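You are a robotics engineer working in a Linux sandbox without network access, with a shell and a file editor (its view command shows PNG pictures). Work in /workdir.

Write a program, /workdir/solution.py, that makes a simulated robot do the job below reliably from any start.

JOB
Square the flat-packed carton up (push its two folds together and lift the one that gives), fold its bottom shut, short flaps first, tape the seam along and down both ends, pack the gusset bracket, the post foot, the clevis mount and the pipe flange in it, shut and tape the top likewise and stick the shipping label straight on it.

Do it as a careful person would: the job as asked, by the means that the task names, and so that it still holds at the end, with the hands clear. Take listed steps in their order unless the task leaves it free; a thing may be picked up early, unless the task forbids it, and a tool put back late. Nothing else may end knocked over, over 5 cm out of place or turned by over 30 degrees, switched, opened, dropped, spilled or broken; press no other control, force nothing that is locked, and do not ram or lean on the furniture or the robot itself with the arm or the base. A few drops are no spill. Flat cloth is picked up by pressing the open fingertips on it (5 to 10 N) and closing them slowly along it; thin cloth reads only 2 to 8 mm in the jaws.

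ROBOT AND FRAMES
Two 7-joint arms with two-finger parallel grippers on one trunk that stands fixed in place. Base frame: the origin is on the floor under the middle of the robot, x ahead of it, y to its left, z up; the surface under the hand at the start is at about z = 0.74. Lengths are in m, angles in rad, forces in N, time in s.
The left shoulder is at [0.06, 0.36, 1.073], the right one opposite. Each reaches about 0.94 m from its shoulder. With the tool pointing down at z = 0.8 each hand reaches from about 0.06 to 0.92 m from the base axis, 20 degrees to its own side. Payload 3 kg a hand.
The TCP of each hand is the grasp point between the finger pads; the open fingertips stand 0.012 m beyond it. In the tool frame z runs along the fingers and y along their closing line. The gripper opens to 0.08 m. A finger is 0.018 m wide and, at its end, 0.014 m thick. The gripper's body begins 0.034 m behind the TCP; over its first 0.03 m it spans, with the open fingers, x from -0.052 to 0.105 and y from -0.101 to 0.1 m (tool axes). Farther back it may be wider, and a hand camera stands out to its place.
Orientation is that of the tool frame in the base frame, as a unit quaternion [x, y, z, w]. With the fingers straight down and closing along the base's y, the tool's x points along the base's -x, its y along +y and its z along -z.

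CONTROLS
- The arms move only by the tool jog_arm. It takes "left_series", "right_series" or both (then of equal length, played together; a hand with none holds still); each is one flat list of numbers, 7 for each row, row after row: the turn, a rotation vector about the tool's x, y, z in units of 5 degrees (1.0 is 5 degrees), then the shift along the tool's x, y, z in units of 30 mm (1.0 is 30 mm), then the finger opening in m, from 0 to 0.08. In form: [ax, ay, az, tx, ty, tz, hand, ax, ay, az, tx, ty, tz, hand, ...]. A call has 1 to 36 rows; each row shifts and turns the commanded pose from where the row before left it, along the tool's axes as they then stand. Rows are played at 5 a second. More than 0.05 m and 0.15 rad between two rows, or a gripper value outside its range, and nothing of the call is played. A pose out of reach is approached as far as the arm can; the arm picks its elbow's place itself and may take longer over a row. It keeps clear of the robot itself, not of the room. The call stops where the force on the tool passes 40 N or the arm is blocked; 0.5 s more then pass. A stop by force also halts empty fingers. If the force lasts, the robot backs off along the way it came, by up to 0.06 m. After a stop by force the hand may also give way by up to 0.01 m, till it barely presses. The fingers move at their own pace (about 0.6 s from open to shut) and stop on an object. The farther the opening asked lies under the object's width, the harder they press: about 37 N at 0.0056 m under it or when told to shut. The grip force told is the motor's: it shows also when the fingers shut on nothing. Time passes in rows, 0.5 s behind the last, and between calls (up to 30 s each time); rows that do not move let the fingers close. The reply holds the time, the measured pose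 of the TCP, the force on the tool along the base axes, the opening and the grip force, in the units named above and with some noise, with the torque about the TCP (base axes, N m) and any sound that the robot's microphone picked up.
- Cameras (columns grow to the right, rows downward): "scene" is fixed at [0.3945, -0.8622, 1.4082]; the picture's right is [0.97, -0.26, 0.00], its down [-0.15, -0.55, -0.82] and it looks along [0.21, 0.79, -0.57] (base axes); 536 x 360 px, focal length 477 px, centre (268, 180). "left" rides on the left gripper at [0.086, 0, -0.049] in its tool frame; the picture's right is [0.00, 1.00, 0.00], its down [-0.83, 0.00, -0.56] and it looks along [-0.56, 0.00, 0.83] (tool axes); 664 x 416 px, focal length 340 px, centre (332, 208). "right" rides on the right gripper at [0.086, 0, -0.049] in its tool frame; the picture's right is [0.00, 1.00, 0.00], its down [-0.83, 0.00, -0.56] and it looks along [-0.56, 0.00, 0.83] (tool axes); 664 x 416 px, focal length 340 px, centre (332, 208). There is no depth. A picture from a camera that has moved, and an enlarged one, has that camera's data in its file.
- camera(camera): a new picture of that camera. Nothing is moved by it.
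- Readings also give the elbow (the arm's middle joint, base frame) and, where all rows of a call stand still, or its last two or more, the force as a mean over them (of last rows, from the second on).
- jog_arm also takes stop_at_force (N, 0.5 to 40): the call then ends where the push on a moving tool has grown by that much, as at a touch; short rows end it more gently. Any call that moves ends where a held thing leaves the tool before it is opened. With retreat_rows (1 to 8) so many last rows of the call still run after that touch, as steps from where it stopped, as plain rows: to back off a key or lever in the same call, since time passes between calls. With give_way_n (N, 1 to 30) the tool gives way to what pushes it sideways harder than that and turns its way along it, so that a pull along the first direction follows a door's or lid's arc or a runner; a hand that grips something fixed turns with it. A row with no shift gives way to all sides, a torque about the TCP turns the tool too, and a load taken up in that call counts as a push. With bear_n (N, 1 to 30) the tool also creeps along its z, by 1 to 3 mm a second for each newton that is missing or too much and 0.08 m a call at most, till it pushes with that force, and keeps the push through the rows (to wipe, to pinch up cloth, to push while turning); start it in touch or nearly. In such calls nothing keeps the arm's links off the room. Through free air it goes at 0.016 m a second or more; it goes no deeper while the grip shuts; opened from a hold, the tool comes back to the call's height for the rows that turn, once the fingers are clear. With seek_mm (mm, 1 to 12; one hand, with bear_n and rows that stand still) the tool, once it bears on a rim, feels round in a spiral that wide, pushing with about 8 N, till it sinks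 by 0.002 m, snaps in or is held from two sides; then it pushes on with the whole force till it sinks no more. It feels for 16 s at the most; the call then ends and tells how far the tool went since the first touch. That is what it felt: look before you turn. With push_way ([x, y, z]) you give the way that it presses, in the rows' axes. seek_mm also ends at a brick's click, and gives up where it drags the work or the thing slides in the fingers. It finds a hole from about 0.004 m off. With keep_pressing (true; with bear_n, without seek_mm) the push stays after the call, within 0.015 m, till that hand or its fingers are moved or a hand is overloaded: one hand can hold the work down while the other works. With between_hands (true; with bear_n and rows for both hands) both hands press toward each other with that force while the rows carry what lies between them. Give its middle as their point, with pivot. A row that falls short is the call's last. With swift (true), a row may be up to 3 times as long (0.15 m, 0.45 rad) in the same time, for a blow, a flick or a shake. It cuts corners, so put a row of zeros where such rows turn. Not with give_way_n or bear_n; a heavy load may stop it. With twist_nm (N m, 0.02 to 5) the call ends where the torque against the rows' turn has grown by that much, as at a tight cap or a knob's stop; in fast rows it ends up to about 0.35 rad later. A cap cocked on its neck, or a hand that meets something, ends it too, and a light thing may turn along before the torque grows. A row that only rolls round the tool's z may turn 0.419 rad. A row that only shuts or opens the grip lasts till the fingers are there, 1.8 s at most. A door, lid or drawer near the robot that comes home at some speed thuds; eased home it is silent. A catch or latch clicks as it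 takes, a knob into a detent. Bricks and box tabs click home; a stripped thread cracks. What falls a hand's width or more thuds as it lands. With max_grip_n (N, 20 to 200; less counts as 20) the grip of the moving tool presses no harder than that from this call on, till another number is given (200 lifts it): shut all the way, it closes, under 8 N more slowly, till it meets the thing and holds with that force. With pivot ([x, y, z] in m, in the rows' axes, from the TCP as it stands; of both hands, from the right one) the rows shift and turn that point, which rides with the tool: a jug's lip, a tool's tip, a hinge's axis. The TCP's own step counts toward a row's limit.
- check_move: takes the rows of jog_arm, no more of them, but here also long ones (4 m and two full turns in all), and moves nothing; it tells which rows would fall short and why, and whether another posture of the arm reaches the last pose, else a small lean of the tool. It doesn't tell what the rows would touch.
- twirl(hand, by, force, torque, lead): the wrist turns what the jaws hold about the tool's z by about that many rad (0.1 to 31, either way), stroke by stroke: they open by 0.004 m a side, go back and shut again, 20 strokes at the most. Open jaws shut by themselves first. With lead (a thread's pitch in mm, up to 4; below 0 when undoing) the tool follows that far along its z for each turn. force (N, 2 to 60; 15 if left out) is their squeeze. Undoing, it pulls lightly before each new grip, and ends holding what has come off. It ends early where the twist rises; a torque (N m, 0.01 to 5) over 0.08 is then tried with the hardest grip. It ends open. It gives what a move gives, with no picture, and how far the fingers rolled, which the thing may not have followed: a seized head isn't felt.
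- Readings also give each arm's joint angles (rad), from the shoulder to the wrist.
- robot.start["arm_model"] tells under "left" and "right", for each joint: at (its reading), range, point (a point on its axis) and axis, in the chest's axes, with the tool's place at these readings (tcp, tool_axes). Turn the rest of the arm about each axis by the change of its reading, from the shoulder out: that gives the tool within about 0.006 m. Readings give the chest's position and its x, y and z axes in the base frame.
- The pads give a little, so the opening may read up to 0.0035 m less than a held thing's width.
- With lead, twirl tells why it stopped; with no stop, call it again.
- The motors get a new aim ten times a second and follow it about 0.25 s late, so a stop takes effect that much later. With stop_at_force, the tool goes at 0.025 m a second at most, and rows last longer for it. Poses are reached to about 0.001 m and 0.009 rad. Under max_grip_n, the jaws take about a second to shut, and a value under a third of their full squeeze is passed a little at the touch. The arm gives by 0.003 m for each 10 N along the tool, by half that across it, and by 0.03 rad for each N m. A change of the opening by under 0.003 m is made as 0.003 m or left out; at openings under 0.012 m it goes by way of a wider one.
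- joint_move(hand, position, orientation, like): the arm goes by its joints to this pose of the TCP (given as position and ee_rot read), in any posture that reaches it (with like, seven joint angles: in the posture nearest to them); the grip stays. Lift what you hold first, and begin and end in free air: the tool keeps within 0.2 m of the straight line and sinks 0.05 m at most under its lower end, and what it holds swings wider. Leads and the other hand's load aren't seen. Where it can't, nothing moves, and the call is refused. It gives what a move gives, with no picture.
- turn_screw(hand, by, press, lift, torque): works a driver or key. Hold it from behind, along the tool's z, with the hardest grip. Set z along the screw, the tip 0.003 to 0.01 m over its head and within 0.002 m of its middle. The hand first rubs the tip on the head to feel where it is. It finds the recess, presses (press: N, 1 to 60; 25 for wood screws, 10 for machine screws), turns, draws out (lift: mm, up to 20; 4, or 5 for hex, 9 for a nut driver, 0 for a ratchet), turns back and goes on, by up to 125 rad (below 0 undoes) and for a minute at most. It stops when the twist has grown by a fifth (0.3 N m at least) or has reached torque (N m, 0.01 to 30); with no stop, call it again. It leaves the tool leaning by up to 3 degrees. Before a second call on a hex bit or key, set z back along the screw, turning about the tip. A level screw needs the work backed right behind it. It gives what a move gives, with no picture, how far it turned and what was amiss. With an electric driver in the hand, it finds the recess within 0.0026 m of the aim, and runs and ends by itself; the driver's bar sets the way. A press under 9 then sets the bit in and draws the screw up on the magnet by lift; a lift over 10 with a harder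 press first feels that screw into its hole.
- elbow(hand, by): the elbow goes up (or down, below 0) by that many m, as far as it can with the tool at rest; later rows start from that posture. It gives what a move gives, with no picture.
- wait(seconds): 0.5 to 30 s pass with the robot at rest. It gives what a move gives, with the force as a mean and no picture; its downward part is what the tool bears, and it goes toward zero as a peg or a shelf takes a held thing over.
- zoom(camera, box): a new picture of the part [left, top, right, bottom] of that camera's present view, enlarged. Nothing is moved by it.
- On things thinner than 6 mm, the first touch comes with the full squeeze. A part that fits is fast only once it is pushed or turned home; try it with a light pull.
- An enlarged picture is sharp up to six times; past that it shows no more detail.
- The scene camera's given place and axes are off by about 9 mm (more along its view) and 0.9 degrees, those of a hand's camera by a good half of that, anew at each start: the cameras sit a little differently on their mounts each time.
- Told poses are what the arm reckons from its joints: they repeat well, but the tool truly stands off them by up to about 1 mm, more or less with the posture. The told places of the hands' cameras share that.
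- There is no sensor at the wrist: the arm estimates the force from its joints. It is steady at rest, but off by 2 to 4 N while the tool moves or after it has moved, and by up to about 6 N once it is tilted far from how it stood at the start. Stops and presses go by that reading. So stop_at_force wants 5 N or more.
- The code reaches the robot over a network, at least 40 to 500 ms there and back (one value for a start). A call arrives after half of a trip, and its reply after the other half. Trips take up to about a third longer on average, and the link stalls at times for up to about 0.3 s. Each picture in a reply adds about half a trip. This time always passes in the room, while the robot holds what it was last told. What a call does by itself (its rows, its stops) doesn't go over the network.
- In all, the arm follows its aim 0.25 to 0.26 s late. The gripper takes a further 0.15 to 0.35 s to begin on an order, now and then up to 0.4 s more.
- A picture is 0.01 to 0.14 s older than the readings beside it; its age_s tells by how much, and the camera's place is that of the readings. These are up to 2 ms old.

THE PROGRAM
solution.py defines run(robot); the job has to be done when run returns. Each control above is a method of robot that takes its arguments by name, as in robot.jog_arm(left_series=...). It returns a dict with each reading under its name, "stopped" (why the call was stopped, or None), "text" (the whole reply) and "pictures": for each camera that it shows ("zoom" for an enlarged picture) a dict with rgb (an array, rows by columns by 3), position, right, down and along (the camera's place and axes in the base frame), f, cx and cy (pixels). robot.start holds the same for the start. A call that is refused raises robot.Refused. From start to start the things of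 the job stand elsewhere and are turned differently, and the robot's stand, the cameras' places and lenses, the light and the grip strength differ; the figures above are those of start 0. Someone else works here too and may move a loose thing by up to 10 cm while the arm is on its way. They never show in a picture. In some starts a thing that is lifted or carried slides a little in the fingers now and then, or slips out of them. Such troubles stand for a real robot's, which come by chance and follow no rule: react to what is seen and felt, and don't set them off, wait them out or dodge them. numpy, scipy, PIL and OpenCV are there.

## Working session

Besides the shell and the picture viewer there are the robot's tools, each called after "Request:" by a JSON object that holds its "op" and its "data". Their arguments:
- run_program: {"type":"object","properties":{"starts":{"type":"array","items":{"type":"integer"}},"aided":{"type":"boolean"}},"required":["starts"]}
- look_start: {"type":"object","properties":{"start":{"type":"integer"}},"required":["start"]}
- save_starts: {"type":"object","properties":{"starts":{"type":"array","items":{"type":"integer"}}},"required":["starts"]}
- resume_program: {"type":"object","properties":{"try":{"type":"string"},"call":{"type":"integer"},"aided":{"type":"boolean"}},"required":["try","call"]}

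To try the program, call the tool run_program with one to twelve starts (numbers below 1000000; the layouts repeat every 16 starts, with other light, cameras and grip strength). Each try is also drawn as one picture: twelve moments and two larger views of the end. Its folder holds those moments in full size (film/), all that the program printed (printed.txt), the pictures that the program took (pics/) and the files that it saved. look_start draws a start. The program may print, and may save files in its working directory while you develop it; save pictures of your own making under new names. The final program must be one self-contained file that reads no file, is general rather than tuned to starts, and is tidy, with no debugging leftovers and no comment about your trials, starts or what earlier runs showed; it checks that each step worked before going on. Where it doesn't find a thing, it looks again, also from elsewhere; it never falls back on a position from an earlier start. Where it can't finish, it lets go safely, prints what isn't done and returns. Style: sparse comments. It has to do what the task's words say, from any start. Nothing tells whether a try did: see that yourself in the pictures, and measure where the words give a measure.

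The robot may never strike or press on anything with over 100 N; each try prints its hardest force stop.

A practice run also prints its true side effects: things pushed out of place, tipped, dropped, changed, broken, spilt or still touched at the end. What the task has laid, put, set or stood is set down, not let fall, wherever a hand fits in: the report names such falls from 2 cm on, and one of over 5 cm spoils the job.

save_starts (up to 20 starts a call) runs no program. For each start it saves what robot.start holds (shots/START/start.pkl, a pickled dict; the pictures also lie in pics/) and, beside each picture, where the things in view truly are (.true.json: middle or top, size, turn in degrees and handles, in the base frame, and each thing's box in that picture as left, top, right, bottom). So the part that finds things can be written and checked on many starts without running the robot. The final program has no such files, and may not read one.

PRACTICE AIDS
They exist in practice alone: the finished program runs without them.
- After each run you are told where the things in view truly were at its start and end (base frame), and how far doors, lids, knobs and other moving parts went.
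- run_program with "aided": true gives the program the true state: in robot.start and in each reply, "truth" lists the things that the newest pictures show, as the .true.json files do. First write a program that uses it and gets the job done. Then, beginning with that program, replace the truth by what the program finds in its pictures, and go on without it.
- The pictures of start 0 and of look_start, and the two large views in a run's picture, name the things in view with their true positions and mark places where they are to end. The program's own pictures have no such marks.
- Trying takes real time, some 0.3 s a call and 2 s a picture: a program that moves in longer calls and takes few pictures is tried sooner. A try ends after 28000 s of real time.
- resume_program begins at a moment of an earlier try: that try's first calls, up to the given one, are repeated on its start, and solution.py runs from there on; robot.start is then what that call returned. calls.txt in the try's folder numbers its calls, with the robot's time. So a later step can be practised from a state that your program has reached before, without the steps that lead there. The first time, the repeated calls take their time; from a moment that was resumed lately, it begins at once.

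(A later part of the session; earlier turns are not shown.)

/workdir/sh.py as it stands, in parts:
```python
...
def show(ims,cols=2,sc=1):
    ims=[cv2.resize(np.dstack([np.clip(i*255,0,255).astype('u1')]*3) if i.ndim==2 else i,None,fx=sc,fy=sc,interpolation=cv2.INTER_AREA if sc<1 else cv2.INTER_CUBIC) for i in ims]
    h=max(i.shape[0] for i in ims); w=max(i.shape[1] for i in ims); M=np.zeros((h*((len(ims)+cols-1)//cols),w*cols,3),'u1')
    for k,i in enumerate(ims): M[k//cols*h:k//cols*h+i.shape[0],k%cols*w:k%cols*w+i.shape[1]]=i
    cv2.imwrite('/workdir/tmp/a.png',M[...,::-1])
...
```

```bash
cd /workdir && for k in 196 197 198 199 200 201 202 203 204 205 206 208; do cmp solution.py runs/096_start$k/solution.py; echo "== $k: $(ls runs/096_start$k/pics/*.png | tail -4 | xargs -n1 basename | tr '\n' ' ')"; cat runs/096_start$k/printed.txt | head -8; done
cat > tmp/m.py <<'E'
exec(open('sh.py').read())
import glob
ims=[]
for k in [196,197,198,199,200,201,202,203,204,205,206,208]:
    L=sorted(glob.glob('runs/096_start%d/pics/*.png'%k))
    l=[f for f in L if f.endswith('_left.png')][-1]
    r=[f for f in L[L.index(l):] if f.endswith('_right.png')][0]
    for f in (l,r):
        im=cv2.imread(f)[...,::-1][90:330,170:490].copy()
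        cv2.putText(im,str(k),(4,18),0,.6,(255,255,0),2)
        ims.append(im)
show(ims,6,.95)
E
python3 tmp/m.py
```

```text
== 196: 595_right.png 599_left.png 600_right.png 603_right.png 
== 197: 637_right.png 640_left.png 641_right.png 644_right.png 
Trying again: the clevis mount is not where it was
== 198: 571_right.png 574_left.png 575_right.png 579_right.png 
== 199: 591_right.png 594_left.png 595_right.png 598_right.png 
== 200: 584_right.png 587_left.png 588_right.png 591_right.png 
Trying again: what was held has left the fingers
== 201: 619_right.png 622_left.png 623_right.png 626_right.png 
Interrupted: stopped in row 5 (left hand): the force on the tool passed its limit at 40 N (the readings are from after the stop); the commanded pose is now the measured one
Trying again: a flap is not spread
== 202: 589_right.png 592_left.png 593_right.png 596_right.png 
== 203: 604_right.png 607_left.png 608_right.png 611_right.png 
== 204: 559_right.png 562_left.png 563_right.png 566_right.png 
Trying again: what was held has left the fingers
== 205: 589_right.png 592_left.png 593_right.png 597_right.png 
== 206: 584_right.png 587_left.png 588_right.png 591_right.png 
== 208: 660_right.png 663_left.png 664_right.png 667_right.png 
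Trying again: what was held has left the fingers
```

View /workdir/tmp/a.png

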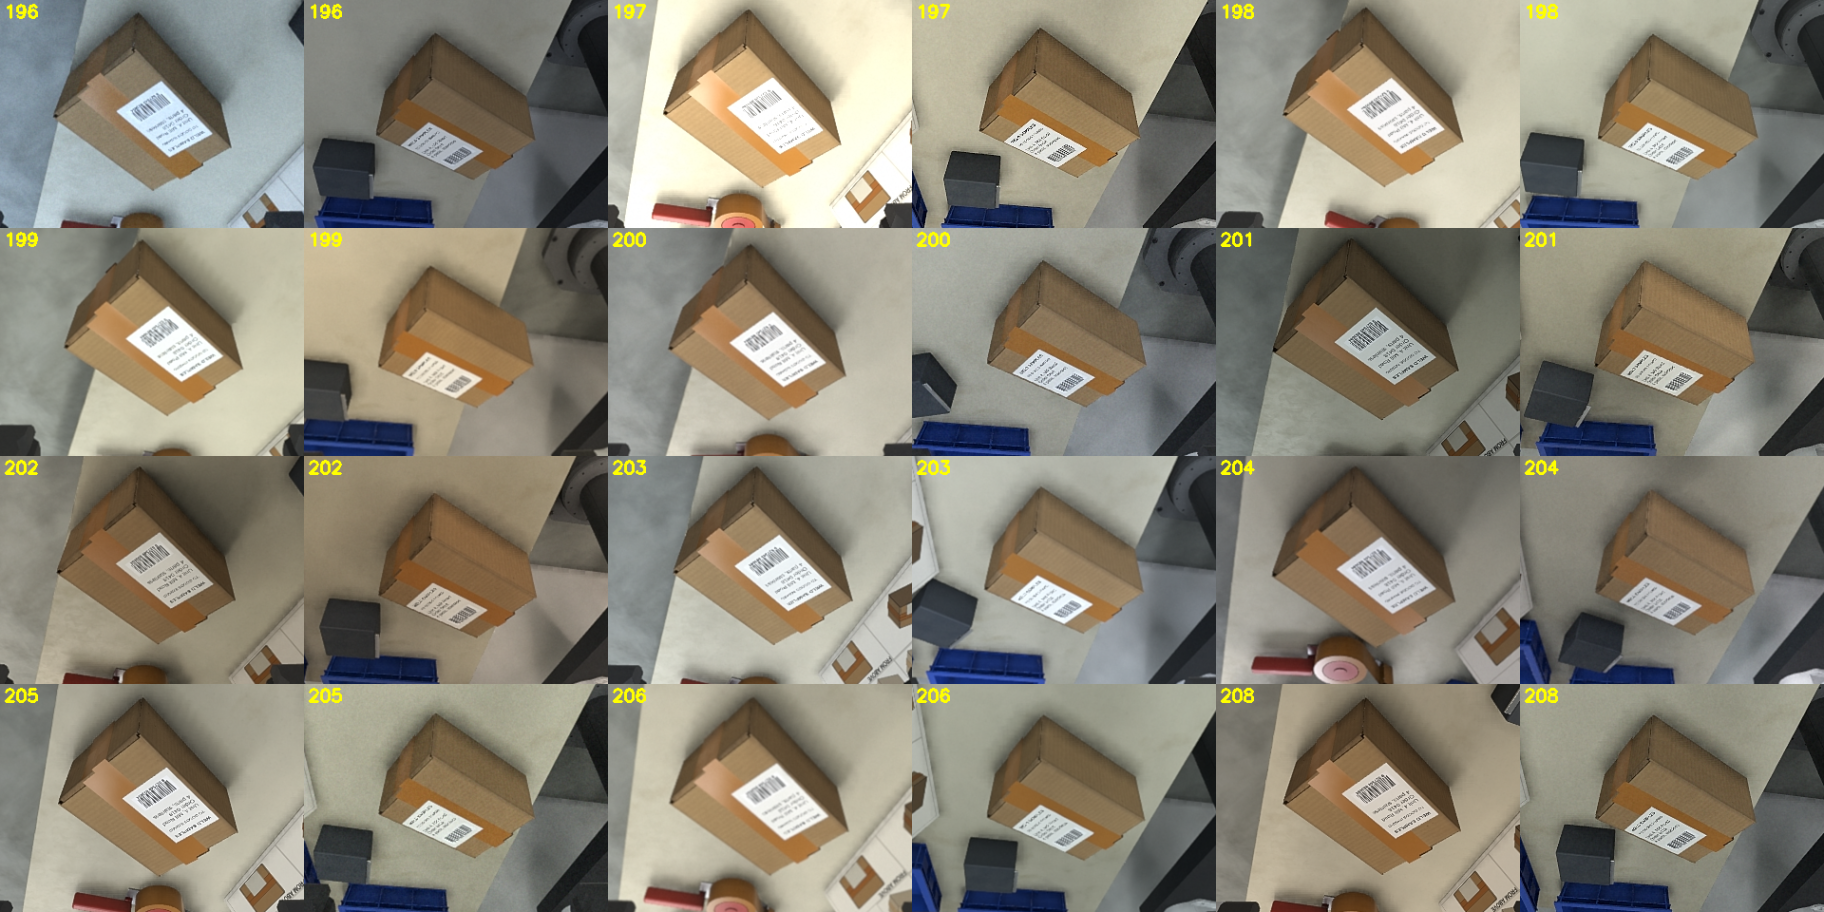

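```bash
cd /workdir && grep -n -i "stopped\|40 N" runs/096_start201/calls.txt | cut -c1-260 | head -20; echo; head -3 runs/096_start201/calls.txt | cut -c1-200; echo; wc -l solution.py; grep -n "open(\|pickle\|truth\|imwrite\|np.save\|os\.\|import " solution.py | head -30; echo; grep -n "#" solution.py | head -60; grep -n "print(" solution.py
```

```text
1 1.2 s jog_arm
2 2.7 s joint_move
3 3.9 s jog_arm

1901 solution.py
2:import contextlib
3:import itertools
4:import re
6:import cv2
7:import numpy as np
8:from scipy.spatial.transform import Rotation

20:# ---------------------------------------------------------------- geometry (angles in degrees)
83:# ---------------------------------------------------------------- pictures and outline fitting
106:        # Where the table is overexposed it reads too pale.
317:# ---------------------------------------------------------------- the things and how they are found
533:# ---------------------------------------------------------------- the standing carton and the room round it
607:        # Brown things behind the carton can lead a flap astray, so the expected angles get a trial of their own.
668:# ---------------------------------------------------------------- arms and hands
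907:# ---------------------------------------------------------------- the job
957:    # ------------------------------------------------------------ looking
1060:    # ------------------------------------------------------------ handling the parts
1225:    # ------------------------------------------------------------ squaring up
1341:    # ------------------------------------------------------------ the flaps
1417:    # ------------------------------------------------------------ taping
1589:        # A weak grip needs a short lever at the walls.
1666:        with contextlib.suppress(Trouble):    # it is seen to again before its next use and at the end
1676:    # ------------------------------------------------------------ turning over and packing
1822:    # ------------------------------------------------------------ the label
1834:            with contextlib.suppress(Trouble):    # the label comes and goes at the pads, and tugs, till they are shut
943:                print('Trying again:', trouble)
951:                print('Interrupted:', trouble)
1450:                print('Interrupted:', trouble)
1900:        print(f'Stopped: {trouble}. Not done: {"; ".join(name for name, _ in steps)}.')
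```

View /workdir/runs/096_start201/film.png

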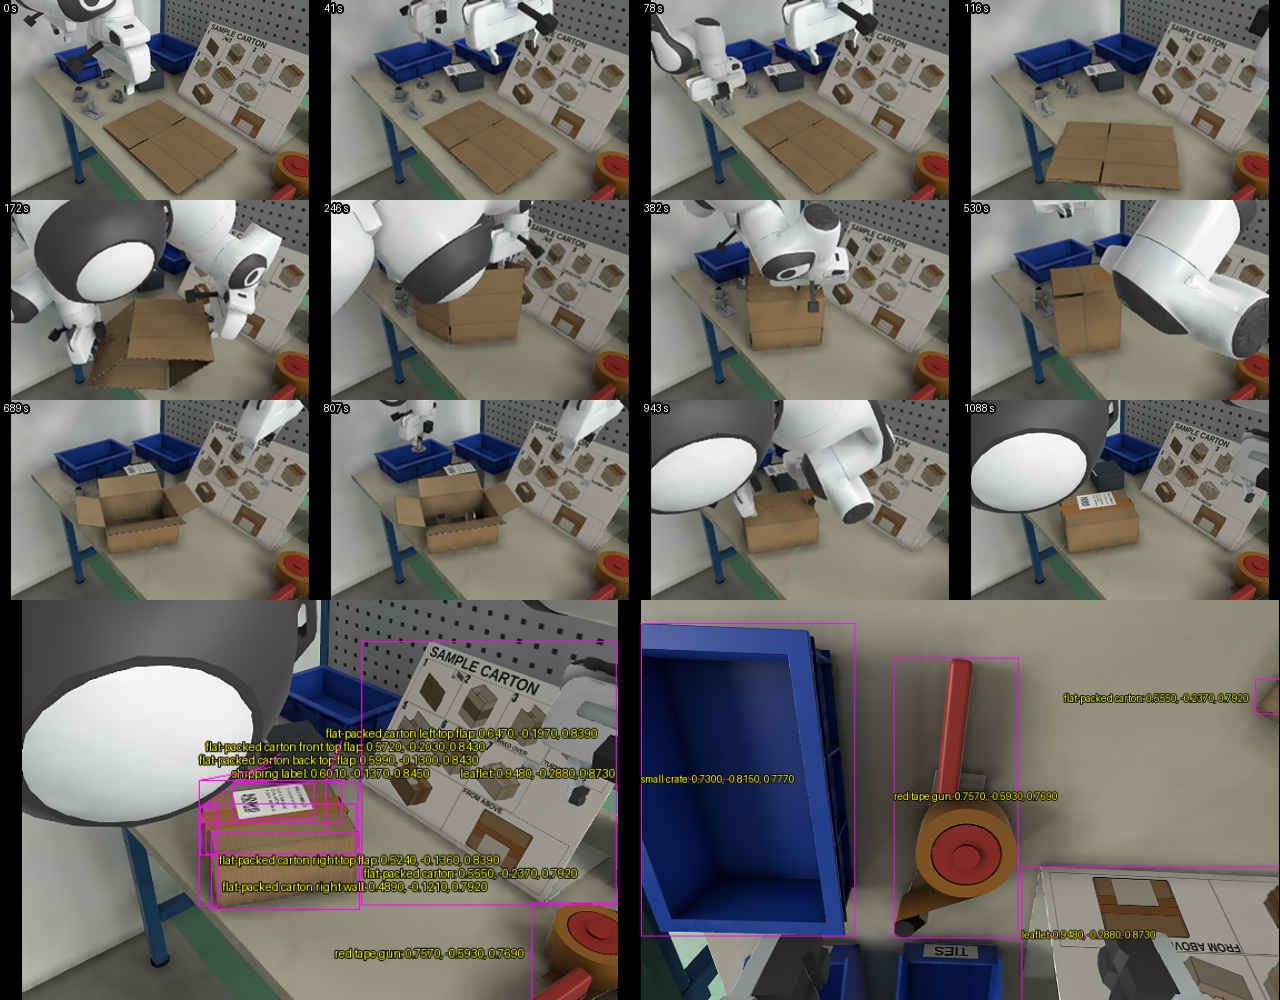

